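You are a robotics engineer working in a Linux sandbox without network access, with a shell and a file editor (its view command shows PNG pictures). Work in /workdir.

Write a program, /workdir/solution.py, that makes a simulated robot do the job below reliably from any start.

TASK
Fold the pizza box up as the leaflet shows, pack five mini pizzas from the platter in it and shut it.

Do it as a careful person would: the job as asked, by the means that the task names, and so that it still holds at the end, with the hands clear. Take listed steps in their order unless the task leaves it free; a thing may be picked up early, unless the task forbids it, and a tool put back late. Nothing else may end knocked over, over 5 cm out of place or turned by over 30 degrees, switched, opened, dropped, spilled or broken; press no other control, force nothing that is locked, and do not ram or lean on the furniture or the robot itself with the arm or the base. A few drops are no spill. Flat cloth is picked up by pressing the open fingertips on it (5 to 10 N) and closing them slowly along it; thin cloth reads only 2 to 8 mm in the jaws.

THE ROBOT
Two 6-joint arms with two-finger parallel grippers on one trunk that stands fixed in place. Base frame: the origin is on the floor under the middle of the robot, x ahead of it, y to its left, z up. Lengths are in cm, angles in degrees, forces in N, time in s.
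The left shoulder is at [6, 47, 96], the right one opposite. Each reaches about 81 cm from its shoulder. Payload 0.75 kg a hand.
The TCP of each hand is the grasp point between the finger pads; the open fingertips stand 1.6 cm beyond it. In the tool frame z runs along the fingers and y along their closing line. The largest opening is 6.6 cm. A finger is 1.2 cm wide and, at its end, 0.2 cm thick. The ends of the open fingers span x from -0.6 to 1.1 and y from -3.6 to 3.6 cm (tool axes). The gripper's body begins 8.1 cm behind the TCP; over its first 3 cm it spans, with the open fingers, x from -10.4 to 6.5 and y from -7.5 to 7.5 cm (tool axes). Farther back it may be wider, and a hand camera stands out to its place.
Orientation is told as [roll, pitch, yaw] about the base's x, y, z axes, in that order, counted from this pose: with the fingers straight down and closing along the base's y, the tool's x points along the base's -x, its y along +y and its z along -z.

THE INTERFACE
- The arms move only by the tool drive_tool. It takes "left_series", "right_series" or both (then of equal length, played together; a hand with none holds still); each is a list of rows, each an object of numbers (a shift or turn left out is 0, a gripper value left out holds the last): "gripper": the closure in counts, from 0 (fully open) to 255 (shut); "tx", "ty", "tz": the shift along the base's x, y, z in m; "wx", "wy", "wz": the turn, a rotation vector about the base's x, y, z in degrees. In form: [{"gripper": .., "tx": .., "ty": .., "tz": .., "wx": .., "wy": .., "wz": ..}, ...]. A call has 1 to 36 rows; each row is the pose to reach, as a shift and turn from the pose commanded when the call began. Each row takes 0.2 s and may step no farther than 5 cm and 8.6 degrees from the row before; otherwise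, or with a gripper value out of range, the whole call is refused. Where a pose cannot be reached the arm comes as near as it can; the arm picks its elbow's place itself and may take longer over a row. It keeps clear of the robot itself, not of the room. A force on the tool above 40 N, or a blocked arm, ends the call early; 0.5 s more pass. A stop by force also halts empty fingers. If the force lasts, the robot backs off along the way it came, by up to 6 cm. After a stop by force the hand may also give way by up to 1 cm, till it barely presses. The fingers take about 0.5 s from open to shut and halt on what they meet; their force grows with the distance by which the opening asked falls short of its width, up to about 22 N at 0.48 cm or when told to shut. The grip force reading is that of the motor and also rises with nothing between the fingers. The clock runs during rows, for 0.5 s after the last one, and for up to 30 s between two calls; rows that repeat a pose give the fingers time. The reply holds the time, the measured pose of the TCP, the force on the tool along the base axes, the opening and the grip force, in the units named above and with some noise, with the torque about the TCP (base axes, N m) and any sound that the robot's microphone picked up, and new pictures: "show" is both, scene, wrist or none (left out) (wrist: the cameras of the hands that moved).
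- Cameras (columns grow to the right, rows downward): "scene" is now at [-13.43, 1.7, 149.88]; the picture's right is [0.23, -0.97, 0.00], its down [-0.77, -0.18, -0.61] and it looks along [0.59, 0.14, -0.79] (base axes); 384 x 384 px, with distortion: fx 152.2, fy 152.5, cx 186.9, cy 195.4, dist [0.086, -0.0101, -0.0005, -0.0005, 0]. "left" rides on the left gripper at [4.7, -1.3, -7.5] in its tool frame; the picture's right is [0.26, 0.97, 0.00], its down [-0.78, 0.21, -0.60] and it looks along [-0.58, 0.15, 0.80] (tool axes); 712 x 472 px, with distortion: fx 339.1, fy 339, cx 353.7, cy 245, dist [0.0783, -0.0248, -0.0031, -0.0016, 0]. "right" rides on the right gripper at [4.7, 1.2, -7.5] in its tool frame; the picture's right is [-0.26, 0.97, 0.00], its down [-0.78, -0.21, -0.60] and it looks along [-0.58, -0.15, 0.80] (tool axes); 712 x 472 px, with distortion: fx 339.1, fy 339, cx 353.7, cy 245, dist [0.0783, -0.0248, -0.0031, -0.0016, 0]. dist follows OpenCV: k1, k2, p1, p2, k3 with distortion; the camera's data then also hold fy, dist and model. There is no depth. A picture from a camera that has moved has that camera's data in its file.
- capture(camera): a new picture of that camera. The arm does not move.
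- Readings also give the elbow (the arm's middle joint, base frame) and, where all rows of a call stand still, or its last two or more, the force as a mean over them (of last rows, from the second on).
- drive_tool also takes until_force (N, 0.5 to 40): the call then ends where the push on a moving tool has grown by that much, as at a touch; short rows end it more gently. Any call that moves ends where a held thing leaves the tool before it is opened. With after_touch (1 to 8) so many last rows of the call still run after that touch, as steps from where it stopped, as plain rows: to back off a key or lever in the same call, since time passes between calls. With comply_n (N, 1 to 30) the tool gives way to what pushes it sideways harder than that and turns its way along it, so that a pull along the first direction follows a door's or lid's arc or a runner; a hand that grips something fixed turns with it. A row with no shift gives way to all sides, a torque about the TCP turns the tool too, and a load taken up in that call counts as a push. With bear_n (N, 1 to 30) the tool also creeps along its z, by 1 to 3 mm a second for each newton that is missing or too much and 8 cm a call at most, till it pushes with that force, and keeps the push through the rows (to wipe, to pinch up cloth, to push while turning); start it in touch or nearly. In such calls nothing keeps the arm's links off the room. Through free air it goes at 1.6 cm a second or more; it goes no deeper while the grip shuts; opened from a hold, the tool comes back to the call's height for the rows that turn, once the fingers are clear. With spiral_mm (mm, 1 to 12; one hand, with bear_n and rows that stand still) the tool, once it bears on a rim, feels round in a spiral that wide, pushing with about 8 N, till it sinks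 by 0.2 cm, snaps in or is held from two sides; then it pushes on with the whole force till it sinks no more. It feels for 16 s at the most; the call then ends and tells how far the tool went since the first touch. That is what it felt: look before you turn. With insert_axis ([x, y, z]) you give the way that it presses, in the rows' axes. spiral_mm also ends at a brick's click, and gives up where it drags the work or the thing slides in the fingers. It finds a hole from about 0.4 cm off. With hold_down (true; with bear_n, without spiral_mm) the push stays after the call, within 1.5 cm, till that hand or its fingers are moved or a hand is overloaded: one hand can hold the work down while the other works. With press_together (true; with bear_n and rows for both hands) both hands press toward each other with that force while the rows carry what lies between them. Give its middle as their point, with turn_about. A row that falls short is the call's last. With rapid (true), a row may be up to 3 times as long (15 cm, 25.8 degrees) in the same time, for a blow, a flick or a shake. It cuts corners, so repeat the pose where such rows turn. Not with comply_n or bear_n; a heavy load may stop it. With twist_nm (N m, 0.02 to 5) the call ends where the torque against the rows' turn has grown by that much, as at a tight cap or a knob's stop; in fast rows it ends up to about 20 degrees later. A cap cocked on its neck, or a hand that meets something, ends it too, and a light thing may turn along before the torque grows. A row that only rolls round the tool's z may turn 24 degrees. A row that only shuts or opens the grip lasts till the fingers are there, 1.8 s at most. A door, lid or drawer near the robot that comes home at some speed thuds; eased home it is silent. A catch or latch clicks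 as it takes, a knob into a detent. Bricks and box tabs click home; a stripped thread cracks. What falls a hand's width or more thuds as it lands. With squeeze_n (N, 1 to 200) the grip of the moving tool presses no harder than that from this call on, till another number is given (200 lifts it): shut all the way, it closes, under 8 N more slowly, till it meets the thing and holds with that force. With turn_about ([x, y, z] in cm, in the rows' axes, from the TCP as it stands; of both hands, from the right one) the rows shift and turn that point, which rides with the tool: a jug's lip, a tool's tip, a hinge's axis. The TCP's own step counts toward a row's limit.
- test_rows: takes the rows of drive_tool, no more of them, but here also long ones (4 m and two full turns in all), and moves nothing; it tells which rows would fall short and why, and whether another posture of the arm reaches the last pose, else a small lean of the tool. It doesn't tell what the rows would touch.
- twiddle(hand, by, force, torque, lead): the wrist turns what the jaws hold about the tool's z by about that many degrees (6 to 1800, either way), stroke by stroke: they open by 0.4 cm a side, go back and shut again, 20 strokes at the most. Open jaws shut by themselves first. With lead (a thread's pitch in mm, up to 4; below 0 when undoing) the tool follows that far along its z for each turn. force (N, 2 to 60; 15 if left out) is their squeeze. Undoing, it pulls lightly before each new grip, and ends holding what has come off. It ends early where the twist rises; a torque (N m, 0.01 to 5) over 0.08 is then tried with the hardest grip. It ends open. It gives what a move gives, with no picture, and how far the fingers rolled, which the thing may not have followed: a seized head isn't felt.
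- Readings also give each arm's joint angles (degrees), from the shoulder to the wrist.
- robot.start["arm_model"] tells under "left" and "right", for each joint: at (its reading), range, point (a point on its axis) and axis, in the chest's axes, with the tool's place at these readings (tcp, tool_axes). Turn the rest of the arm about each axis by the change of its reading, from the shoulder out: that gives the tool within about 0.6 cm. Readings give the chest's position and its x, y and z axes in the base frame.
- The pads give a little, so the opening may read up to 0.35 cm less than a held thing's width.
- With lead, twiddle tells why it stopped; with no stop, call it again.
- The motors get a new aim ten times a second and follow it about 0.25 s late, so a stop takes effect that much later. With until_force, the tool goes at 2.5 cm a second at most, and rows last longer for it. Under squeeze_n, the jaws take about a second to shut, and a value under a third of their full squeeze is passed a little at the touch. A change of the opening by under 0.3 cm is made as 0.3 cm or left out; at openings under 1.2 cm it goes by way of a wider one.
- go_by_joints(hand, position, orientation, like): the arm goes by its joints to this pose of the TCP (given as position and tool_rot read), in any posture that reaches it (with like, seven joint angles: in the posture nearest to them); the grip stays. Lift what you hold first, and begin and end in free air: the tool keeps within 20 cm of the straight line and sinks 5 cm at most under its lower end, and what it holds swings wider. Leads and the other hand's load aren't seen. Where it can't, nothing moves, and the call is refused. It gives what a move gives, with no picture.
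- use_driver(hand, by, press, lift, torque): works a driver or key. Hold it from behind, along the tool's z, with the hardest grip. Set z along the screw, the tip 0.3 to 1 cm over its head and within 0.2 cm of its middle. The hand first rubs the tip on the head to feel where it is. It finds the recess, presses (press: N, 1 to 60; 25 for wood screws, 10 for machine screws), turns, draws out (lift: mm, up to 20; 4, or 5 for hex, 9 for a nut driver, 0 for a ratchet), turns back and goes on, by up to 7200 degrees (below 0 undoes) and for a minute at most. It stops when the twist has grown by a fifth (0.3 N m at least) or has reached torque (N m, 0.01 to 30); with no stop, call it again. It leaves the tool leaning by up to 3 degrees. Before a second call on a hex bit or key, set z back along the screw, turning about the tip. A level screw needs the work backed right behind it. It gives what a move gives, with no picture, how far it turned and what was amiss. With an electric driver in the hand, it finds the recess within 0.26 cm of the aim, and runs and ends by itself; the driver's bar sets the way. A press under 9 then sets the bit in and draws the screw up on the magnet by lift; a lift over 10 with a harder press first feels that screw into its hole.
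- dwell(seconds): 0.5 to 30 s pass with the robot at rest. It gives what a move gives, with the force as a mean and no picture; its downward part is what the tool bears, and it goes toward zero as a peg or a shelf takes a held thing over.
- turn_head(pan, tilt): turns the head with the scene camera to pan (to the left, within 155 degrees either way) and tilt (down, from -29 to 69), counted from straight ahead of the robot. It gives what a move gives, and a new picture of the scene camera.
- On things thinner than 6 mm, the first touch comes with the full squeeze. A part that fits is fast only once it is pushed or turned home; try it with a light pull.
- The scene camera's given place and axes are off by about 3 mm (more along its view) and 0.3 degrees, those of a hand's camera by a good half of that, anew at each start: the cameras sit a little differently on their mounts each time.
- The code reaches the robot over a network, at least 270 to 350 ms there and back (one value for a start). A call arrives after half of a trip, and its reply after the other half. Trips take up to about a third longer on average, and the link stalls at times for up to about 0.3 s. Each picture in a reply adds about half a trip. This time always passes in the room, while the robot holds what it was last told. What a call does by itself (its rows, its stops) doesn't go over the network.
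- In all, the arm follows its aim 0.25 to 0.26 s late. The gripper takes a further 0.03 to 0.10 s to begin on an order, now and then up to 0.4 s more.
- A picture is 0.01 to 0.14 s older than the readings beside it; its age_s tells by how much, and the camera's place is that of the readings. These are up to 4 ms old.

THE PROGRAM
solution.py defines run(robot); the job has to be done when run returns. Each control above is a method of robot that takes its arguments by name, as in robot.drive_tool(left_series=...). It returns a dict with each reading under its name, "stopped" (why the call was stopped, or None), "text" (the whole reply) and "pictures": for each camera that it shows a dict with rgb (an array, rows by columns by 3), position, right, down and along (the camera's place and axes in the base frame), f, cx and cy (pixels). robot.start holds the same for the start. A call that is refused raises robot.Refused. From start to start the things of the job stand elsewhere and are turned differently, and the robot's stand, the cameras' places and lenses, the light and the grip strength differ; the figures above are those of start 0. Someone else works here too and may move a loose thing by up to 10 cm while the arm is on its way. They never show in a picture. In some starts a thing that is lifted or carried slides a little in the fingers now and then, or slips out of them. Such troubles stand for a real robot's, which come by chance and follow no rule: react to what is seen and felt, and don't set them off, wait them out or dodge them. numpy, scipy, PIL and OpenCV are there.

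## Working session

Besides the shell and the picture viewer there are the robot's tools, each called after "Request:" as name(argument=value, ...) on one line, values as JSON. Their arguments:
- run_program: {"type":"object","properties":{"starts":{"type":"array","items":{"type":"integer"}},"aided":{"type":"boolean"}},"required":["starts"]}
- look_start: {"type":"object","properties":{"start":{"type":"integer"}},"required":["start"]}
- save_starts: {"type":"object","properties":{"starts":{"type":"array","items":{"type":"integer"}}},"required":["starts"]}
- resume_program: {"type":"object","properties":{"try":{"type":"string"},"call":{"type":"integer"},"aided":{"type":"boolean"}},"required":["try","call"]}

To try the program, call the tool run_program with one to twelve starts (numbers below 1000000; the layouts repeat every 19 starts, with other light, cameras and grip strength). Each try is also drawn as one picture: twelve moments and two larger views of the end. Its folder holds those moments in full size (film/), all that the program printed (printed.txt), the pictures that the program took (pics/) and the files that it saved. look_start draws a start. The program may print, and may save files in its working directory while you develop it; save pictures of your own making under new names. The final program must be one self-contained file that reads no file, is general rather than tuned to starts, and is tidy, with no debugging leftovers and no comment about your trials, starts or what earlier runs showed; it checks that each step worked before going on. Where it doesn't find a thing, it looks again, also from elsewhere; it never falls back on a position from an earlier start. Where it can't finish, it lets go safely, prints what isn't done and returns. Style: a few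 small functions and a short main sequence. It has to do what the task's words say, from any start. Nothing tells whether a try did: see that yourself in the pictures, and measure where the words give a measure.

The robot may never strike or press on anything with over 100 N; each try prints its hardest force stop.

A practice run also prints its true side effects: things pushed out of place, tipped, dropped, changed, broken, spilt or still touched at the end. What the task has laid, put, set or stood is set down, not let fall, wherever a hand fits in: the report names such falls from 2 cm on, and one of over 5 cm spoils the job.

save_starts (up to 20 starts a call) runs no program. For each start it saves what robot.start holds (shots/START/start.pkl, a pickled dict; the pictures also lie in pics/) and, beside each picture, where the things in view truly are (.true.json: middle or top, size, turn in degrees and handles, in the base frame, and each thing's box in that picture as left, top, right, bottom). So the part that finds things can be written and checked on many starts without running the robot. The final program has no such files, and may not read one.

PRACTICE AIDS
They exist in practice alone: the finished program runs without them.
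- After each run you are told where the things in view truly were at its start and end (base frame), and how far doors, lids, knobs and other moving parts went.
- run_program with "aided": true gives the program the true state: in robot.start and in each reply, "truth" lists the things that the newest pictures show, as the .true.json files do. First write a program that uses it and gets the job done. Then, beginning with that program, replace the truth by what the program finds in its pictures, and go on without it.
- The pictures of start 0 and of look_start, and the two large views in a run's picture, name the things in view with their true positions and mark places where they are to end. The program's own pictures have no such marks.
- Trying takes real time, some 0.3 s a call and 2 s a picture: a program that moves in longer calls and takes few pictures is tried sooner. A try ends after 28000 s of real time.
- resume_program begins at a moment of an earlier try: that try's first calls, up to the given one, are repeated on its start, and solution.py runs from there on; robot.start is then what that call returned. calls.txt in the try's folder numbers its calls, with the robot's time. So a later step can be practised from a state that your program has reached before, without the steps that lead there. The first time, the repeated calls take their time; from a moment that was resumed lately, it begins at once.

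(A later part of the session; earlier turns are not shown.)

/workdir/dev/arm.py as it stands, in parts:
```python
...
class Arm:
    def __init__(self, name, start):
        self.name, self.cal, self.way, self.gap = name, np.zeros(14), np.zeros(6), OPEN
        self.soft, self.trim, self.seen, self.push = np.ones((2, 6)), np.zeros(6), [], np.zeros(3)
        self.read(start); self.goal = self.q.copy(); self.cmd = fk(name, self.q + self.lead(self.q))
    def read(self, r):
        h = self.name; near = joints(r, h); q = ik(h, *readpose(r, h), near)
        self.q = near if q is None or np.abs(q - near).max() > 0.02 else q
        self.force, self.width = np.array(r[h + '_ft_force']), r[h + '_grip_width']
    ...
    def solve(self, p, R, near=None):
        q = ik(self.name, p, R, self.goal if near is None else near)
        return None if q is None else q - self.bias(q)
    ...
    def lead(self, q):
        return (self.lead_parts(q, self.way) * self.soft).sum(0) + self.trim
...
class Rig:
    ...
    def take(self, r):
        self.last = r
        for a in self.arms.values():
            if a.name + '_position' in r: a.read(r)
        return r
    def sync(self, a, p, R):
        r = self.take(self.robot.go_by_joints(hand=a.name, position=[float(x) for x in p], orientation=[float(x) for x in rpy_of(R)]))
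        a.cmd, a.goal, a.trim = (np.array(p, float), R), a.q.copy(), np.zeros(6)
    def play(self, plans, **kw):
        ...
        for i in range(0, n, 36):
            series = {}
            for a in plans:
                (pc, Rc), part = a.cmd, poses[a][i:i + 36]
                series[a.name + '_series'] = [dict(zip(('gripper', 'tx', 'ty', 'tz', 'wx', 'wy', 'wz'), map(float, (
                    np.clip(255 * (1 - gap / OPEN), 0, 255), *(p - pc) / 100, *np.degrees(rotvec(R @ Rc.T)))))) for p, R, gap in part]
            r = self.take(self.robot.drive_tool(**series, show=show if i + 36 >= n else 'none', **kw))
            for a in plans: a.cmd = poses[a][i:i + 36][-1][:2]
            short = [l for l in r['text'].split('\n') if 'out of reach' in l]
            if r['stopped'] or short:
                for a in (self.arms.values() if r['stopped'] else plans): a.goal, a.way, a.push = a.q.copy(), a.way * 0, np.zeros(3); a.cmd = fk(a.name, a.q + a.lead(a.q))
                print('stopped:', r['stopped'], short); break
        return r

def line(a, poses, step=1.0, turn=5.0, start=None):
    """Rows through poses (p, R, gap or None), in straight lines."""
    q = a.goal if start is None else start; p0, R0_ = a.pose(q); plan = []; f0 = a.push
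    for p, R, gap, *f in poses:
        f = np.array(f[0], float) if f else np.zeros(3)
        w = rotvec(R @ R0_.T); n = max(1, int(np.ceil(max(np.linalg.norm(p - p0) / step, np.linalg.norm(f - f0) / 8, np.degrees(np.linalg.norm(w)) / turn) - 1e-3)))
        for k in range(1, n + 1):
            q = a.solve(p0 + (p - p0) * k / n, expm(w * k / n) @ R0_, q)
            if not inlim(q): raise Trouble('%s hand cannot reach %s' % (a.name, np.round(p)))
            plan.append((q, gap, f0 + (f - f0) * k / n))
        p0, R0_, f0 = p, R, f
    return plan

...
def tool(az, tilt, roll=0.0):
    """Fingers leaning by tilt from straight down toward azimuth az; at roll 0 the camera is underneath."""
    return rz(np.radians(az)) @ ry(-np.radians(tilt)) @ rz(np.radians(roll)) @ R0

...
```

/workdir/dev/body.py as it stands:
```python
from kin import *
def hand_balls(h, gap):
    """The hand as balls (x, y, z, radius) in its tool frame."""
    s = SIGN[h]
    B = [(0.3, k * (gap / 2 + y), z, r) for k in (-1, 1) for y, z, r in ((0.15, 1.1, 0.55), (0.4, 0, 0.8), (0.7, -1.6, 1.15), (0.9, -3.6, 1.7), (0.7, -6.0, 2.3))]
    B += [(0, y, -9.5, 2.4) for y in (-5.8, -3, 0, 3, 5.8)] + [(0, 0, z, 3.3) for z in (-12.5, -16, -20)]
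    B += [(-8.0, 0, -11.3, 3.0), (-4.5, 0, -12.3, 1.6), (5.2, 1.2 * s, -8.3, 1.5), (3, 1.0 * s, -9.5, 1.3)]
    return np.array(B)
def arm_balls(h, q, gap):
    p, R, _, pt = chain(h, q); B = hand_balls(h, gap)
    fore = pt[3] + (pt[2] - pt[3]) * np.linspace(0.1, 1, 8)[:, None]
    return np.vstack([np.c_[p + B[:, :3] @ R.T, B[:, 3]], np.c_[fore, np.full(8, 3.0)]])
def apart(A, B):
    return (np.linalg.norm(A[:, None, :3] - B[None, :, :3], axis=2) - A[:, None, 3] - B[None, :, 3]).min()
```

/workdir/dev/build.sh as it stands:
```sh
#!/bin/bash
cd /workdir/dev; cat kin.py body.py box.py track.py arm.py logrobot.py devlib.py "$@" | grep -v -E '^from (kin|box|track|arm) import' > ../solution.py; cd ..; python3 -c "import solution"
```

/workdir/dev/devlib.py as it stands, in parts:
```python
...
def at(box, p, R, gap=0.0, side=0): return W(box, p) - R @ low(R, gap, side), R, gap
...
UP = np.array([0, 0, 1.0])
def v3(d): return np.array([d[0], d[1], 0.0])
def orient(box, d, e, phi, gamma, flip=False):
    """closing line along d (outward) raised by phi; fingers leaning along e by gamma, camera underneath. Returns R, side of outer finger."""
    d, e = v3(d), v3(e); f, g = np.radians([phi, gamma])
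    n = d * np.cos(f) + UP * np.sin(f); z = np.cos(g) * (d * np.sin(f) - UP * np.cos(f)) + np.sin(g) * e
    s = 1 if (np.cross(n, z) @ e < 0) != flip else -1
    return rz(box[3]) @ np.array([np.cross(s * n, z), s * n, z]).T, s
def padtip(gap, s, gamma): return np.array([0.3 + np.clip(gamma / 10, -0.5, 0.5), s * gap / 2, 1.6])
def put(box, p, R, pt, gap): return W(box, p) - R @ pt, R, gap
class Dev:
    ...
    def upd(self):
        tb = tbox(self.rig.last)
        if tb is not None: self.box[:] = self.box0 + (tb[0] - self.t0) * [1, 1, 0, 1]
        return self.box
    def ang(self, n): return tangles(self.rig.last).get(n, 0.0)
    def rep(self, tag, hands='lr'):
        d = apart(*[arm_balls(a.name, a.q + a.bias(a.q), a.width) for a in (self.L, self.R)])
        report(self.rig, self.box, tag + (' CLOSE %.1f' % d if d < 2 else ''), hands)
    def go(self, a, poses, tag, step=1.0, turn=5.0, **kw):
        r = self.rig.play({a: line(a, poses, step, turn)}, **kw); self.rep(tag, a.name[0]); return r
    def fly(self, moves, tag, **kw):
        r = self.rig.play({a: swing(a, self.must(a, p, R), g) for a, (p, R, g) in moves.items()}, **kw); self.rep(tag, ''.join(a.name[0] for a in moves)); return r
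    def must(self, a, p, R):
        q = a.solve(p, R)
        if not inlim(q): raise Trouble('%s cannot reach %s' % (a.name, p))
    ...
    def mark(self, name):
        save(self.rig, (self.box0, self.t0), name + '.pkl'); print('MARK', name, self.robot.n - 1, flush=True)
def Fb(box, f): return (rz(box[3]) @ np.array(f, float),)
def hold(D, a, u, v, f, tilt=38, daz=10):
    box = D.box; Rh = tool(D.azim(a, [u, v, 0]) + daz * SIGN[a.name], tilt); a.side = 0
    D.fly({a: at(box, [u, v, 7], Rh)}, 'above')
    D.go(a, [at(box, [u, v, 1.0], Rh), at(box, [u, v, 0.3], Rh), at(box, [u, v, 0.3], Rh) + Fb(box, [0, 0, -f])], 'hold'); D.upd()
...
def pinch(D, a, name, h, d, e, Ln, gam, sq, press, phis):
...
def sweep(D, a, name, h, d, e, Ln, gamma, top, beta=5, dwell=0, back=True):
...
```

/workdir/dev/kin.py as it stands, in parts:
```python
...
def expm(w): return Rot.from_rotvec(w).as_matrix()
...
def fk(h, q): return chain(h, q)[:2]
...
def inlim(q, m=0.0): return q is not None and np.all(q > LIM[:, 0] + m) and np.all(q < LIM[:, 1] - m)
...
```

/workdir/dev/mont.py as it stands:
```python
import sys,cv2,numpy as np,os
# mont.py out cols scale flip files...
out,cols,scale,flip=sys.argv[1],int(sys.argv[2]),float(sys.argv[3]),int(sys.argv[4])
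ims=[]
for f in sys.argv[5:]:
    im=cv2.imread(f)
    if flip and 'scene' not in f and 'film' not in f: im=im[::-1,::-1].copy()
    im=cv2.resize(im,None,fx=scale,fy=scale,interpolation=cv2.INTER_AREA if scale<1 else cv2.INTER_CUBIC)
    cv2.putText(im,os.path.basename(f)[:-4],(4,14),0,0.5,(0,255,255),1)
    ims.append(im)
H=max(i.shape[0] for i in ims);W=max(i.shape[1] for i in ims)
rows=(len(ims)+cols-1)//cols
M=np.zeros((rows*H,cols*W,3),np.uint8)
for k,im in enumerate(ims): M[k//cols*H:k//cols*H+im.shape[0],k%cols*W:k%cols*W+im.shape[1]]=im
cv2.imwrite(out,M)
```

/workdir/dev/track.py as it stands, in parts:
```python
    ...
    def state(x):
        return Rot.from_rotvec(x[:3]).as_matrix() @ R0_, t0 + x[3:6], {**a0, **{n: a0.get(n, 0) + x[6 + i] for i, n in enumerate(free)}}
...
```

View /workdir/tmp/a.png

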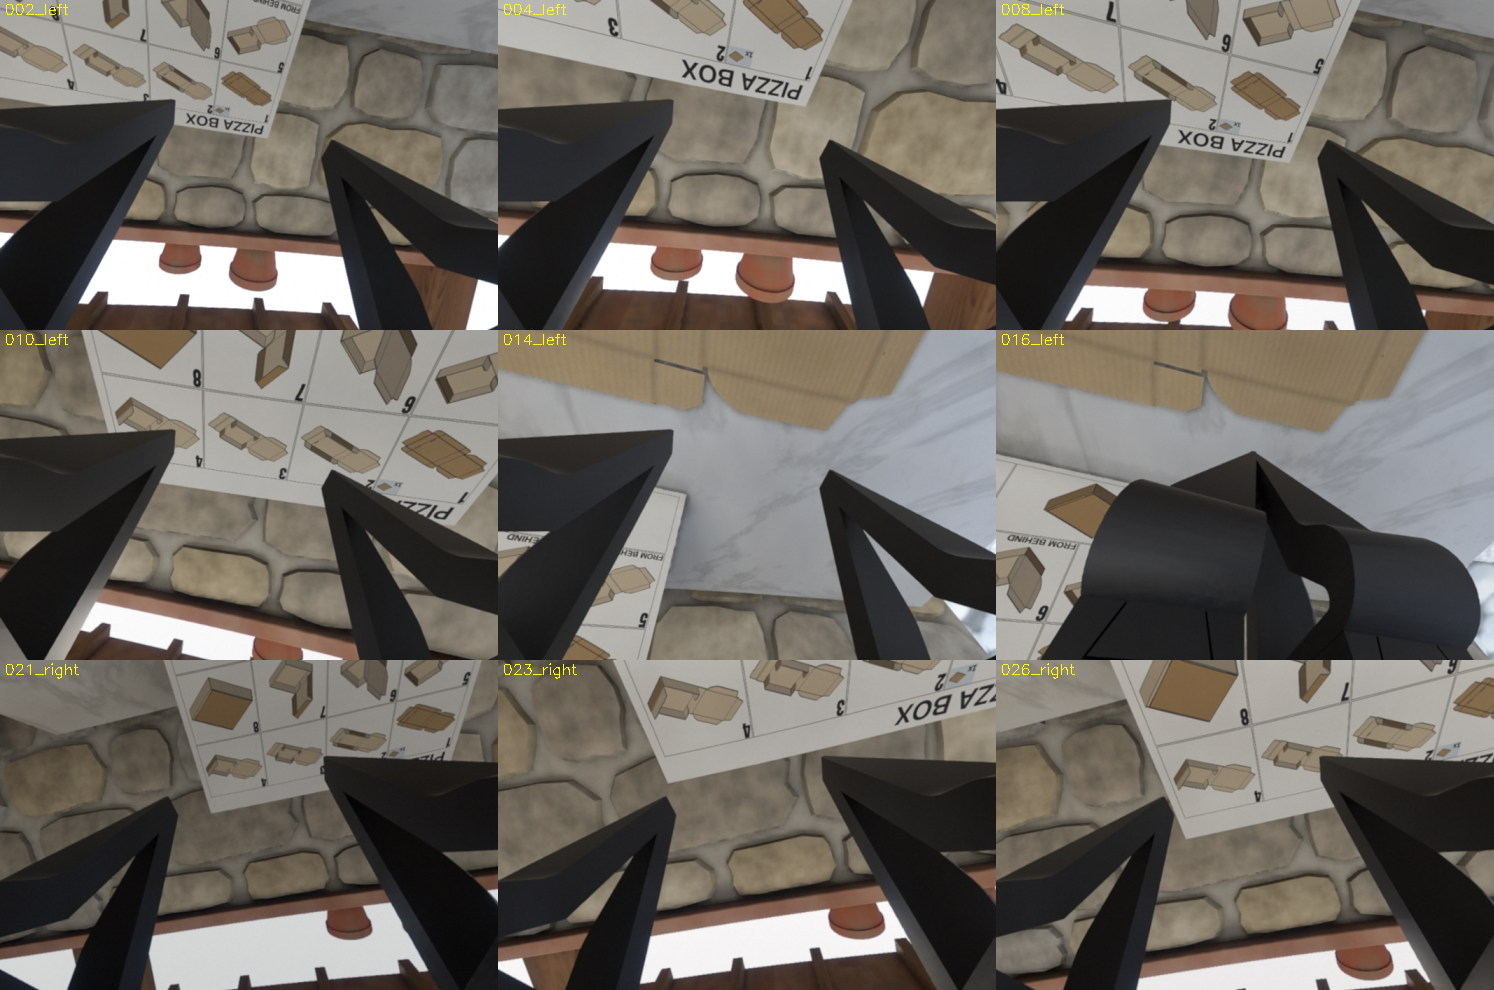

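```bash
cd /workdir; python3 dev/mont.py tmp/a.png 2 1.15 1 runs/004_start12/pics/0{10,19}_left.png runs/004_start12/pics/0{26,28}_right.png; ls runs/003_start12/pics; cat runs/017_start12/calls.txt | head -5
```

```text
000_left.json
000_left.png
000_right.json
000_right.png
000_scene.json
000_scene.png
002_left.json
002_left.png
004_left.json
004_left.png
007_left.json
007_left.png
009_left.json
009_left.png
012_left.json
012_left.png
013_scene.json
013_scene.png
1 2.2 s go_by_joints
2 3.5 s go_by_joints
3 6.0 s drive_tool
4 9.3 s drive_tool
5 14.8 s drive_tool
```

View /workdir/tmp/a.png

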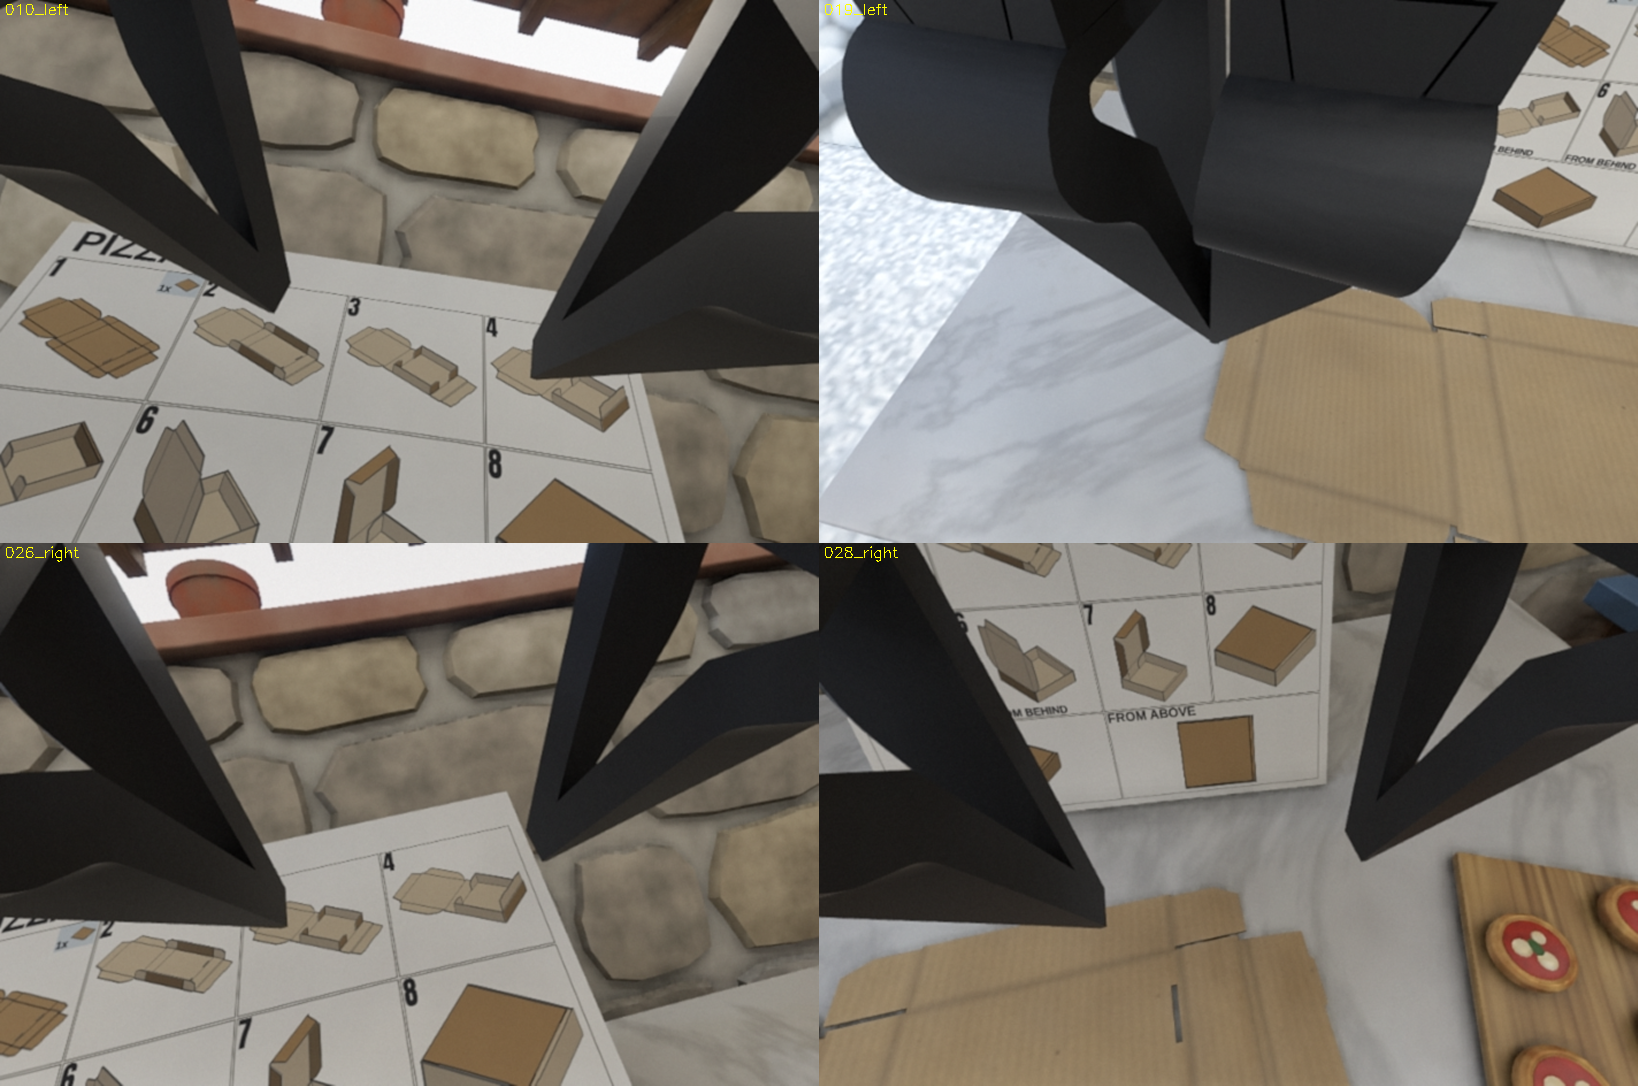

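View /workdir/runs/017_start12/film.png

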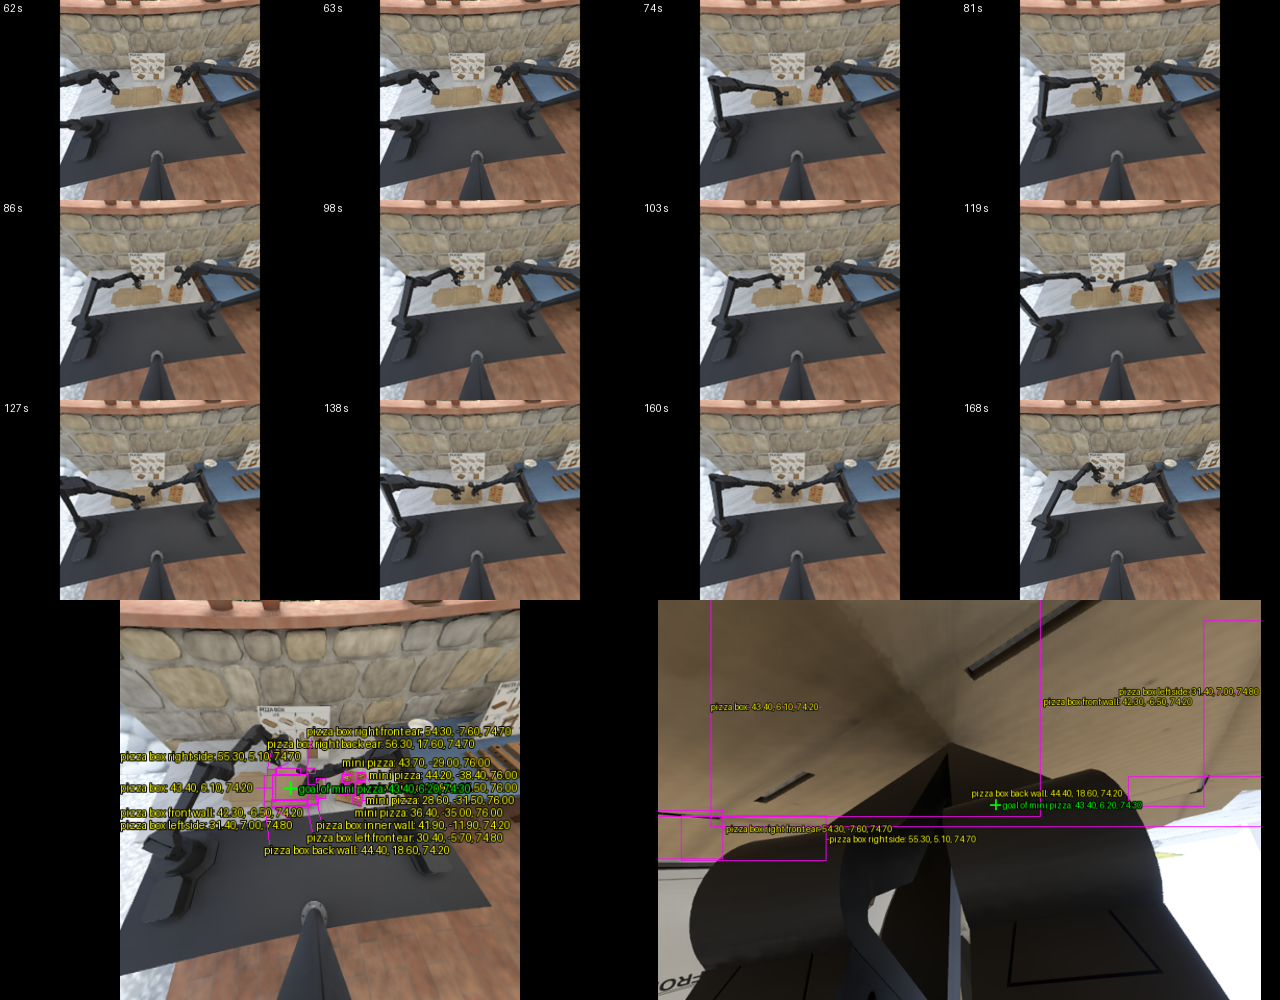

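```bash
cd /workdir/dev; python3 - <<'E'
s=open('arm.py').read()
old=s[s.index("            short = [l for l"):s.index("        return r\n\ndef line")]
new='''            short = [l for l in r['text'].split('\\n') if 'out of reach' in l]
            if short:
                print('short:', short)
                for a in plans: a.lost = True
            if r['stopped']:
                for a in self.arms.values(): a.goal, a.way, a.push = a.q.copy(), a.way * 0, np.zeros(3); a.cmd = fk(a.name, a.q + a.lead(a.q)); a.lost = True
                print('stopped:', r['stopped']); break
'''
s=s.replace(old,new)
s=s.replace("        self.soft, self.trim, self.seen,","        self.lost = False\n        self.soft, self.trim, self.seen,")
s=s.replace("a.cmd, a.goal, a.trim = (np.array(p, float), R), a.q.copy(), np.zeros(6)","a.cmd, a.goal, a.trim, a.lost = (np.array(p, float), R), a.q.copy(), np.zeros(6), False")
s=s.replace("""            q = a.solve(p0 + (p - p0) * k / n, expm(w * k / n) @ R0_, q)
            if not inlim(q): raise""","""            was, q = q, a.solve(p0 + (p - p0) * k / n, expm(w * k / n) @ R0_, q)
            if not inlim(q) or np.abs(q - was).max() > 0.5: raise""")
open('arm.py','w').write(s)
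s=open('devlib.py').read()
s=s.replace("""    def fly(self, moves, tag, **kw):
""","""    def fly(self, moves, tag, **kw):
        for a in moves:
            if a.lost: self.rig.sync(a, *fk(a.name, a.goal + a.lead(a.goal)))
""")
open('devlib.py','w').write(s)
E
cat > exp11.py <<'E'
def run(robot):
    D = Dev(robot, 1500, '/workdir/runs/010_start12/state.pkl'); L, Rr, box = D.L, D.R, D.box
    for name, s, v, gam in (('side-', -1, 4, 10), ('side+', 1, 6, 15)):
        for sq, pr in ((15, 20), (20, 24)):
            if pinch(D, L, name, (s * 9.65, v), (s, 0), (0, -1), 4.8, gam, sq, pr, (24,)): break
        else: return
    D.fly({L: at(box, [0, 12, 12], tool(-90, 20), 6.6)}, 'away'); D.mark('pinched')
    hold(D, Rr, 0, -7, 22)
    for top in (90, 130, 150, 178): sweep(D, L, 'side-', (-9.65, 5), (-1, 0), (0, -1), 4.8, 20, top)
    sweep(D, L, 'side+', (9.65, 7), (1, 0), (0, -1), 4.8, 25, 130, dwell=10)
    sweep(D, L, 'side+', (9.65, 7), (1, 0), (0, -1), 4.8, 25, 130)
    sweep(D, L, 'side+', (9.65, 7), (1, 0), (0, -1), 4.8, 25, 185, dwell=3)
    D.rig.take(D.robot.dwell(seconds=10)); D.rep('dwell', '')
    D.fly({L: at(box, [0, 20, 16], tool(-90, 25), 6.6)}, 'away', show='both'); D.mark('sides')
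E
./build.sh exp11.py
```

```text
(no output)
```

Request:
resume_program(try="010_start12", call=17, aided=true)

```text
start 12: the program ran to its end; ended at 201 s after 39 calls; force stops 1, the hardest at 44 N; side effects: pizza box is still touched; picture: runs/018_start12/film.png
truly, at the start (base frame, cm): pizza box middle [40.1, 6.6, 74.1], turned -1.0 degrees; mini pizza middle [35.9, -25.5, 76.0], turned -84.0 degrees; pizza box inside top [40.1, 6.8, 74.3], turned -1.0 degrees; mini pizza middle [43.7, -29.0, 76.0], turned 136.0 degrees; mini pizza middle [28.6, -31.5, 76.0], turned -14.0 degrees; mini pizza middle [44.2, -38.4, 76.0], turned 66.0 degrees; mini pizza middle [36.4, -35.0, 76.0], turned -154.0 degrees; pizza box left front ear middle [27.9, -5.9, 74.1], turned to -0.0 degrees (shut 90.0, open 0.0); pizza box left side middle [28.1, 6.8, 74.1], turned to 0.0 degrees (shut 90.0, open 0.0); pizza box front wall middle [39.9, -6.0, 74.1], turned to -0.0 degrees (shut 90.0, open 0.0); pizza box wall top middle [39.9, -8.7, 74.1], turned to -0.0 degrees (shut 90.0, open 0.0); pizza box inner wall middle [39.9, -11.4, 74.1], turned to 0.0 degrees (shut 90.0, open 0.0); pizza box left back ear middle [28.3, 19.3, 74.1], turned to 0.0 degrees (shut 90.0, open 0.0); pizza box right front ear middle [52.0, -6.3, 74.1], turned to -0.0 degrees (shut 90.0, open 0.0); pizza box back wall middle [40.3, 19.2, 74.1], turned to -0.0 degrees (shut 90.0, open 0.0); pizza box right side middle [52.2, 6.4, 74.1], turned to 0.0 degrees (shut 90.0, open 0.0)
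truly, at the end (base frame, cm): pizza box middle [41.2, 6.1, 74.2], turned -2.0 degrees; mini pizza middle [35.9, -25.5, 76.0], turned -84.0 degrees; pizza box inside top [41.2, 6.3, 74.3], turned -2.0 degrees; mini pizza middle [43.7, -29.0, 76.0], turned 136.0 degrees; mini pizza middle [28.6, -31.5, 76.0], turned -14.0 degrees; mini pizza middle [44.2, -38.4, 76.0], turned 66.0 degrees; mini pizza middle [36.4, -35.0, 76.0], turned -154.0 degrees; pizza box front wall middle [40.9, -6.4, 74.2], turned to 0.2 degrees (shut 90.0, open 0.0); pizza box wall top middle [40.8, -9.2, 74.2], turned to 0.0 degrees (shut 90.0, open 0.0); pizza box inner wall middle [40.7, -11.9, 74.2], turned to -0.0 degrees (shut 90.0, open 0.0); pizza box left front ear middle [30.3, -6.3, 76.4], turned to -8.6 degrees (shut 90.0, open 0.0); pizza box left side middle [31.1, 6.4, 76.5], turned to 79.0 degrees (shut 90.0, open 0.0); pizza box right front ear middle [52.9, -6.9, 74.6], turned to 0.0 degrees (shut 90.0, open 0.0); pizza box right side middle [53.3, 5.8, 74.6], turned to 11.3 degrees (shut 90.0, open 0.0); pizza box lid middle [41.9, 30.8, 74.1], turned to 0.0 degrees (shut 90.0, open 0.0); pizza box back wall middle [41.6, 18.7, 74.1], turned to -0.0 degrees (shut 90.0, open 0.0)
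truly, parts that move: pizza box left front ear turns from 90 (shut) to 0 (open) degrees: -0 at the start, -25 to -0 on the way, -8.6 at the end; pizza box left side turns from 90 (shut) to 0 (open) degrees: 0 at the start, 0 to 144.9 on the way, 79 at the end; pizza box front wall turns from 90 (shut) to 0 (open) degrees: -0 at the start, -0 to 0.2 on the way, 0.2 at the end; pizza box wall top turns from 90 (shut) to 0 (open) degrees: -0 at the start, -0 to -0 on the way, 0 at the end; pizza box inner wall turns from 90 (shut) to 0 (open) degrees: 0 at the start, 0 to 0 on the way, -0 at the end; pizza box left back ear turns from 90 (shut) to 0 (open) degrees: 0 at the start, -25 to 0 on the way, -8.6 at the end; pizza box right front ear turns from 90 (shut) to 0 (open) degrees: -0 at the start, -0 to -0 on the way, 0 at the end; pizza box back wall turns from 90 (shut) to 0 (open) degrees: -0 at the start, -0.2 to -0 on the way, -0 at the end
 4.71  2.35] e[-0.56 -0.29  0.28] F[-10   6  12] w6.6/1| box [-0.  -0.5  0.1] -1 t0 bear-:-9.2 fear-:-9.2 side+:9.4 side-:139.4
22 back | l [-14.33   5.09   8.02] e[-0.06  0.09 -0.12] F[ 3 -3 -4] w6.6/0| box [-0.  -0.5  0.1] -1 t0 bear-:-0.7 fear-:-0.7 side+:9.4 side-:72.7
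23 above | l [-12.25   5.21   7.85] e[-0.14  0.21 -0.14] F[-4  5  0] w6.6/0| box [-0.  -0.5  0.1] -1 t0 bear-:-0.7 fear-:-0.7 side+:9.4 side-:72.7
stopped: stopped in row 16 (left hand): the force on the tool passed its limit at 44 N (the readings are from after the stop); the commanded pose is now the measured one
24 push 178 | l [-7.07  4.77  2.12] e[0. 0. 0.] F[-2  2  5] w6.6/1| box [-0.  -0.6  0.1] -2 t0 bear-:-25.0 fear-:-25.0 side+:9.4 side-:144.9
25 back | l [-14.33   5.19   7.76] e[-0.06  0.19 -0.38] F[ 2  0 -4] w6.6/0| box [ 0.5 -0.5  0.2] -2 t0 bear-:-8.6 fear-:-8.6 side+:9.4 side-:79.1
27 above | l [15.39  7.48  8.07] e[0.15 0.48 0.08] F[-10   4   1] w6.6/0| box [-0.  -0.5  0.2] -1 t0 fear-:-8.6 side+:9.4 side-:79.1
28 push 130 | l [7.71 7.09 3.14] e[0.14 0.09 0.15] F[ 9 -4 -3] w6.6/0| box [-0.3 -0.4  0.2] -1 t0 fear-:-8.6 side+:9.7 side-:79.1
29 dwell | box [-0.3 -0.4  0.2] -1 t0 fear-:-8.6 side+:9.7 side-:79.1
30 back | l [14.3   7.05  8.29] e[0.03 0.05 0.15] F[ 1  0 -3] w6.6/0| box [-0.3 -0.4  0.2] -1 t0 fear-:-8.6 side+:9.7 side-:79.1
31 above | l [15.24  7.23  7.79] e[ 0.01  0.23 -0.2 ] F[-12   5   0] w6.6/0| box [-0.  -0.5  0.2] -1 t0 fear-:-8.6 side+:9.7 side-:79.1
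32 push 130 | l [7.69 7.07 3.  ] e[0.12 0.07 0.  ] F[ 6 -3 -5] w6.6/0| box [-0.3 -0.4  0.2] 0 t0 back:-0.2 fear-:-8.6 side+:11.5 side-:79.0
33 back | l [14.24  7.    8.31] e[-0.03 -0.    0.17] F[ 2  0 -4] w6.6/0| box [-0.3 -0.4  0.2] 0 t0 back:-0.2 fear-:-8.6 side+:11.5 side-:79.0
34 above | l [15.25  7.07  8.07] e[0.04 0.07 0.08] F[-10   4   0] w6.6/0| box [-0.  -0.5  0.2] -1 t0 back:-0.2 fear-:-8.6 side+:11.5 side-:79.0
35 push 185 | l [6.3  7.07 0.28] e[0.15 0.07 0.3 ] F[-5  4  8] w6.5/0| box [-0.3 -0.5  0.1] 0 t0 fear-:-8.6 front:0.2 side+:11.3 side-:79.0
36 dwell | box [-0.3 -0.5  0.1] 0 t0 fear-:-8.6 front:0.2 side+:11.3 side-:79.0
37 back | l [14.24  7.1   8.24] e[-0.03  0.1   0.1 ] F[ 1 -1 -3] w6.6/0| box [-0.3 -0.5  0.2] 0 t0 fear-:-8.6 front:0.2 side+:11.3 side-:79.0
38 dwell | box [-0.3 -0.5  0.2] 0 t0 fear-:-8.6 front:0.2 side+:11.3 side-:79.0
39 away | l [ 3.49 20.03 16.11] e[ 0.07 -0.11  0.11] F[ 7 -2  0] w6.6/0| box [-0.3 -0.5  0.1] 0 t0 fear-:-8.6 front:0.2 side+:11.3 side-:79.0
MARK sides 39
```

```bash
cd /workdir; head -24 runs/018_start12/printed.txt | cut -c1-200
```

```text
1 pinch above | l [-15.08   4.07   6.11] e[-0.02  0.07  0.1 ] F[-2  3  1] w6.6/0| box [-0.1 -0.5  0.1] -1 t0 
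2 pinch down | l [-15.08   4.06  -0.04] e[-0.02  0.06 -0.05] F[ 3 -3 21] w6.6/0| box [-0.1 -0.5  0.1] -1 t0 
3 pinch squeeze | l [-14.59   4.15  -0.02] e[-0.11  0.15 -0.06] F[-2  0 20] w5.9/13| box [-0.2 -0.5  0.1] -1 t0 
4 pinch 24 | l [-13.84   4.14   2.48] e[-0.31  0.14 -0.11] F[-7  1 18] w5.2/9| box [-0.2 -0.5  0.1] -1 t0 side-:31.3
5 open | l [-14.26   4.04   7.84] e[-0.11  0.04 -0.02] F[ 0  1 -4] w6.6/0| box [ 0.4 -0.6  0.1] -1 t0 side-:9.9
6 pinch above | l [15.21  6.19  5.89] e[ 0.15  0.19 -0.12] F[-9  6  0] w6.6/0| box [-0.1 -0.5  0.1] -1 t0 
7 pinch down | l [15.02  6.29 -0.06] e[ 0.02  0.29 -0.07] F[-1  0 21] w6.5/0| box [-0.1 -0.5  0.1] -1 t0 side-:9.9
8 pinch squeeze | l [14.68  6.29 -0.04] e[ 0.23  0.29 -0.07] F[-1  3 19] w5.8/13| box [ 0.1 -0.5  0.1] -1 t0 side-:9.9
9 pinch 24 | l [9.82 5.95 0.36] e[-1.36 -0.05 -1.18] F[-4  2 17] w0.1/0| box [ 0.6 -0.8  0.1] -1 t0 side+:9.4 side-:9.9
10 open | l [14.25  6.24  7.88] e[0.1  0.25 0.02] F[ 0 -1 -4] w6.6/0| box [-0.3 -0.6  0.2] 0 t0 front:0.2 side+:9.4 side-:9.9
11 away | l [ 3.42 12.02 12.02] e[ 0.   -0.    0.02] F[ 5 -4 -2] w6.6/0| box [-0.3 -0.6  0.2] 0 t0 side+:9.4 side-:9.9
MARK pinched 11
12 above | r [-0.15 -7.03  7.09] e[-0.15 -0.03  0.09] F[-4 -5  3] w0.0/16| box [-0.3 -0.6  0.2] 0 t0 front:0.2 side+:9.4 side-:9.9
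13 hold | r [-0.02 -6.99  0.53] e[-0.02  0.01  0.23] F[ 4  1 20] w0.0/16| box [-0.3 -0.6  0.1] 0 t0 front:0.2 side+:9.4 side-:9.9
14 above | l [-15.24   5.03   7.98] e[-0.01  0.03 -0.01] F[ 4 -5 -3] w6.6/0| box [-0.1 -0.5  0.1] -1 t0 front:0.2 side+:9.4 side-:9.9
15 push 90 | l [-11.84   5.17   3.11] e[-1.92  0.17 -0.63] F[-14  12   4] w6.6/0| box [ 1.  -0.9  0.1] -4 t0 side+:9.4 side-:43.6
16 back | l [-14.3    5.15   7.94] e[-0.03  0.15 -0.2 ] F[ 0 -1 -5] w6.6/0| box [ 1.  -0.9  0.1] -4 t0 side+:9.4 side-:19.2
17 above | l [-15.14   5.     7.94] e[-0.08  0.   -0.05] F[-3  4  1] w6.6/0| box [-0.  -0.5  0.1] -1 t0 side+:9.4 side-:19.2
18 push 130 | l [-8.62  4.4   3.06] e[-1.05 -0.6   0.07] F[-9  5  7] w6.6/0| box [ 0.1 -0.5  0.1] -1 t0 side+:9.4 side-:111.9
19 back | l [-14.31   5.25   7.83] e[-0.04  0.25 -0.31] F[ 1  0 -4] w6.6/0| box [ 0.1 -0.5  0.1] -1 t0 side+:9.4 side-:57.1
20 above | l [-13.23   4.99   7.91] e[ 0.02 -0.01 -0.08] F[-5  3  0] w6.6/0| box [-0.  -0.5  0.1] -1 t0 side+:9.4 side-:57.1
21 push 150 | l [-7.28  4.71  2.35] e[-0.56 -0.29  0.28] F[-10   6  12] w6.6/1| box [-0.  -0.5  0.1] -1 t0 bear-:-9.2 fear-:-9.2 side+:9.4 side-:139.4
22 back | l [-14.33   5.09   8.02] e[-0.06  0.09 -0.12] F[ 3 -3 -4] w6.6/0| box [-0.  -0.5  0.1] -1 t0 bear-:-0.7 fear-:-0.7 side+:9.4 side-:72.7
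23 above | l [-12.25   5.21   7.85] e[-0.14  0.21 -0.14] F[-4  5  0] w6.6/0| box [-0.  -0.5  0.1] -1 t0 bear-:-0.7 fear-:-0.7 side+:9.4 side-:72.7
```

```bash
cd /workdir/dev
cat > prim.py <<'E'
def wall_frame(d, th):
    t = np.radians(th); d = v3(d)
    return d * np.cos(t) + UP * np.sin(t), d * np.sin(t) - UP * np.cos(t)
def stroke(D, a, name, h, d, e, Ln, gamma, top, beta=5, pre=6, k0=1.0, stops=()):
    box = D.upd(); h, d3 = np.array([*h, 0.15]), v3(d); th0 = max(D.ang(name), 0)
    R, k = orient(box, d, e, -beta, gamma); a.side = k; G = 6.6; pt = padtip(G, k, gamma)
    P = lambda p, f=(0, 0, 0): put(box, p, R, pt, G) + Fb(box, f)
    r, o = wall_frame(d, th0); e0 = min((h + r * Ln + o * 0.15)[2] - (0.0 if th0 < 3 else 0.05), 1.2)
    def tip(th):
        r, o = wall_frame(d, th); eng = np.interp(th, [50, 85], [e0, 1.2])
        return h + r * Ln + o * 0.15 - eng * (UP + d3 * np.tan(np.radians(beta)) if th < 90 - beta else r)
    def force(th):
        r, o = wall_frame(d, th)
        return -r * np.interp(th, [35, 70], [pre, 0]) - o * k0 * np.interp(th - th0, [0, 15, 145], [0, 1.5, 8])
    a0 = tip(th0) + d3 * 0.7; dn = -UP * (3 if th0 < 3 else 0)
    D.fly({a: P(a0 * [1, 1, 0] + UP * 7)[:3]}, 'above')
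    D.go(a, [P(a0 + UP), P(a0), P(a0, dn), P(tip(th0), dn), P(tip(th0), force(th0) + dn), P(tip(th0), force(th0) + dn)], 'engage')
    for t in (*stops, top):
        path = [P(tip(th), force(th)) for th in np.linspace(th0 if t == (*stops, top)[0] else was, t, int((t - (th0 if t == (*stops, top)[0] else was)) / 8) + 2)[1:]]; was = t
        D.go(a, path + path[-1:], 'push %d' % t)
    r, o = wall_frame(d, top); rest = max(0.56 * (top - 12), 0)
    back = [P(tip(th) + wall_frame(d, th)[1] * 0.3) for th in np.linspace(top, max(rest - 10, 60), 5)[1:]] if top > 75 else [P(tip(top) + d3 * 2.5)]
    D.go(a, back + [(back[-1][0] + UP * 5, R, G)], 'back', 1.5)
def ear(D, a, s, m, gamma, top=145, beta=0, stops=()):
    box = D.upd(); k_ = '-+'[s > 0]; name = 'fb'[m > 0] + 'ear' + k_; d = (s, 0)
    r, o = wall_frame(d, D.ang('side' + k_)); e = np.array([0, m, 0.0]); h = np.array([s * 9.65, m * 9.83, 0.15]) + r * 2.7
    R, k = orient(box, d, (0, -m), -beta, gamma); a.side = -k
    def pose(psi, off=0.0, rho=3.9, dz=0.0):
        t = np.radians(psi); n = e * np.sin(t) + o * np.cos(t)
        p = h + (e * np.cos(t) - o * np.sin(t)) * rho + n * (0.15 + off + np.interp(psi, [0, 60, 90, 140], [0.9, 0.8, 0.5, 0.25]))
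        gap = np.clip((h - p) @ o + 0.7, 0, 6.6)
        return put(box, p + UP * dz, R, np.array([0.3, -k * gap / 2, 1.6]), gap)
    psi0 = D.ang(name)
    D.fly({a: pose(psi0, 1.0, dz=5)}, 'above')
    D.go(a, [pose(psi0, 1.0)], 'down'); was = psi0
    for t in (*stops, top):
        path = [pose(x) for x in np.linspace(was, t, int((t - was) / 10) + 2)]; was = t
        D.go(a, path + path[-1:] * 2, 'ear %d' % t)
    D.go(a, [pose(x, 0.3) for x in np.linspace(top, 70, 5)[1:]] + [pose(70, 0.5, dz=5)], 'back', 1.5)
def unhold(D, a, u=0, v=None):
    p, R = a.pose(a.goal); D.go(a, [(p, R, None), (p + UP * 8, R, None)], 'unhold', 2)
E
cat > exp12.py <<'E'
def run(robot):
    D = Dev(robot, 1500, '/workdir/runs/018_start12/pinched.pkl'); L, Rr, box = D.L, D.R, D.box
    hold(D, Rr, 0, -7, 22)
    stroke(D, L, 'side-', (-9.65, 5), (-1, 0), (0, -1), 4.8, 20, 140, stops=(45, 90))
    stroke(D, L, 'side+', (9.65, 7), (1, 0), (0, -1), 4.8, 25, 140, stops=(45, 90))
    if min(D.ang('side+'), D.ang('side-')) < 60: return
    D.fly({L: at(box, [0, 14, 14], tool(-90, 25), 6.6)}, 'away', show='both'); D.mark('sides')
    ear(D, L, 1, 1, 15, stops=(90,)); ear(D, L, -1, 1, 10, 160)
    D.fly({L: at(box, [0, 14, 14], tool(-90, 25), 6.6)}, 'away', show='both'); D.mark('bears')
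    unhold(D, Rr); D.fly({Rr: at(box, [0, -18, 14], tool(80, 25), 6.6)}, 'away', show='both')
    hold(D, L, 0, 5, 18, 30)
    ear(D, Rr, -1, -1, 15); ear(D, Rr, 1, -1, 30)
    D.fly({Rr: at(box, [0, -18, 14], tool(80, 25), 6.6)}, 'away', show='both'); D.mark('fears')
E
./build.sh prim.py exp12.py
```

```text
(no output)
```

Request:
resume_program(try="018_start12", call=28, aided=true)

```text
start 12: the program ran to its end; ended at 128 s after 14 calls; force stops 0; side effects: pizza box is still touched; picture: runs/019_start12/film.png
truly, at the start (base frame, cm): pizza box middle [40.1, 6.6, 74.1], turned -1.0 degrees; mini pizza middle [35.9, -25.5, 76.0], turned -84.0 degrees; pizza box inside top [40.1, 6.8, 74.3], turned -1.0 degrees; mini pizza middle [43.7, -29.0, 76.0], turned 136.0 degrees; mini pizza middle [28.6, -31.5, 76.0], turned -14.0 degrees; mini pizza middle [44.2, -38.4, 76.0], turned 66.0 degrees; mini pizza middle [36.4, -35.0, 76.0], turned -154.0 degrees; pizza box left front ear middle [27.9, -5.9, 74.1], turned to -0.0 degrees (shut 90.0, open 0.0); pizza box left side middle [28.1, 6.8, 74.1], turned to 0.0 degrees (shut 90.0, open 0.0); pizza box front wall middle [39.9, -6.0, 74.1], turned to -0.0 degrees (shut 90.0, open 0.0); pizza box wall top middle [39.9, -8.7, 74.1], turned to -0.0 degrees (shut 90.0, open 0.0); pizza box inner wall middle [39.9, -11.4, 74.1], turned to 0.0 degrees (shut 90.0, open 0.0); pizza box left back ear middle [28.3, 19.3, 74.1], turned to 0.0 degrees (shut 90.0, open 0.0); pizza box right front ear middle [52.0, -6.3, 74.1], turned to -0.0 degrees (shut 90.0, open 0.0); pizza box back wall middle [40.3, 19.2, 74.1], turned to -0.0 degrees (shut 90.0, open 0.0); pizza box right side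 middle [52.2, 6.4, 74.1], turned to 0.0 degrees (shut 90.0, open 0.0)
truly, at the end (base frame, cm): pizza box middle [40.4, 6.4, 74.1], turned 0.0 degrees; mini pizza middle [35.9, -25.5, 76.0], turned -84.0 degrees; pizza box inside top [40.4, 6.6, 74.3], turned 0.0 degrees; mini pizza middle [43.7, -29.0, 76.0], turned 136.0 degrees; mini pizza middle [28.6, -31.5, 76.0], turned -14.0 degrees; mini pizza middle [44.2, -38.4, 76.0], turned 66.0 degrees; mini pizza middle [36.4, -35.0, 76.0], turned -154.0 degrees; pizza box front wall middle [40.5, -6.2, 74.2], turned to 0.1 degrees (shut 90.0, open 0.0); pizza box wall top middle [40.5, -8.9, 74.2], turned to -0.0 degrees (shut 90.0, open 0.0); pizza box right back ear middle [51.3, 19.0, 76.2], turned to 0.0 degrees (shut 90.0, open 0.0); pizza box right side middle [51.3, 6.5, 76.2], turned to 57.8 degrees (shut 90.0, open 0.0); pizza box inner wall middle [40.5, -11.6, 74.2], turned to -0.0 degrees (shut 90.0, open 0.0); pizza box left front ear middle [29.8, -6.4, 76.4], turned to 0.0 degrees (shut 90.0, open 0.0); pizza box right front ear middle [51.4, -6.3, 76.2], turned to 0.0 degrees (shut 90.0, open 0.0); pizza box left side middle [29.8, 6.4, 76.4], turned to 66.4 degrees (shut 90.0, open 0.0); pizza box back wall middle [40.3, 19.0, 74.1], turned to 0.0 degrees (shut 90.0, open 0.0)
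truly, parts that move: pizza box left front ear turns from 90 (shut) to 0 (open) degrees: -0 at the start, -0 to -0 on the way, 0 at the end; pizza box left side turns from 90 (shut) to 0 (open) degrees: 0 at the start, 0 to 130.3 on the way, 66.4 at the end; pizza box front wall turns from 90 (shut) to 0 (open) degrees: -0 at the start, -0 to 0.2 on the way, 0.1 at the end; pizza box wall top turns from 90 (shut) to 0 (open) degrees: -0 at the start, -0 to -0 on the way, -0 at the end; pizza box inner wall turns from 90 (shut) to 0 (open) degrees: 0 at the start, 0 to 0 on the way, -0 at the end; pizza box left back ear turns from 90 (shut) to 0 (open) degrees: 0 at the start, 0 to 0 on the way, 0 at the end; pizza box right front ear turns from 90 (shut) to 0 (open) degrees: -0 at the start, -0 to -0 on the way, 0 at the end; pizza box back wall turns from 90 (shut) to 0 (open) degrees: -0 at the start, -0 to -0 on the way, 0 at the end
1 above | r [-0.11 -6.98  7.13] e[-0.11  0.02  0.13] F[-4 -5  3] w0.0/16| box [-0.1 -0.5  0.2] -1 t0 front:0.2 side+:9.4 side-:9.9
2 hold | r [-0.11 -6.94  0.54] e[-0.11  0.06  0.24] F[ 3  4 20] w0.0/16| box [-0.1 -0.5  0.1] -1 t0 front:0.2 side+:9.4 side-:9.9
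3 above | l [-15.21   5.05   6.95] e[-0.05  0.05 -0.04] F[ 3 -5 -2] w6.6/0| box [-0.1 -0.5  0.1] -1 t0 front:0.2 side+:9.4 side-:9.9
4 engage | l [-14.33   5.23   0.07] e[0.12 0.23 0.03] F[-9  4  3] w6.6/0| box [-0.1 -0.5  0.1] -1 t0 front:0.2 side+:9.4 side-:9.7
5 push 45 | l [-13.57   5.35   1.97] e[-0.37  0.35 -0.68] F[-4 -2 -9] w6.6/1| box [ 0.  -0.5  0.2] -2 t0 front:0.2 side+:9.4 side-:33.2
6 push 90 | l [-10.06   5.06   3.76] e[-0.14  0.06  0.02] F[-9  5  3] w6.6/0| box [ 0.4 -0.7  0.1] -3 t0 side+:9.4 side-:78.3
7 push 140 | l [-7.02  4.92  2.71] e[ 0.09 -0.08  0.14] F[-5  1  9] w6.6/0| box [ 0.4 -0.7  0.1] -3 t0 side+:9.4 side-:130.3
8 back | l [-12.41   5.17   8.  ] e[-0.05  0.18 -0.23] F[ 1  0 -4] w6.6/0| box [ 0.4 -0.7  0.1] -3 t0 side+:9.4 side-:66.4
9 above | l [15.29  7.33  6.96] e[ 0.12  0.33 -0.03] F[-9  3  0] w6.6/0| box [-0.  -0.5  0.1] -1 t0 side+:9.4 side-:66.4
10 engage | l [14.87  7.25 -0.  ] e[ 0.41  0.25 -0.04] F[14 -2  5] w6.6/1| box [-0.  -0.5  0.1] -1 t0 side+:9.4 side-:66.4
11 push 45 | l [13.21  7.74  1.83] e[ 0.    0.74 -0.86] F[16 -5 -8] w6.6/1| box [-0.5 -0.3  0.2] 1 t0 side+:31.5 side-:66.4
12 push 90 | l [10.6   7.8   3.94] e[0.68 0.8  0.2 ] F[13 -2 -4] w6.6/1| box [-0.6 -0.3  0.1] 1 t0 side+:71.3 side-:66.4
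13 push 140 | l [7.68 7.4  3.21] e[0.57 0.4  0.64] F[10 -1  3] w6.6/1| box [-0.6 -0.3  0.1] 1 t0 side+:115.2 side-:66.4
14 back | l [12.46  7.06  8.26] e[0.09 0.06 0.  ] F[ 2 -1 -4] w6.6/0| box [-0.6 -0.3  0.1] 1 t0 side+:57.8 side-:66.4
```

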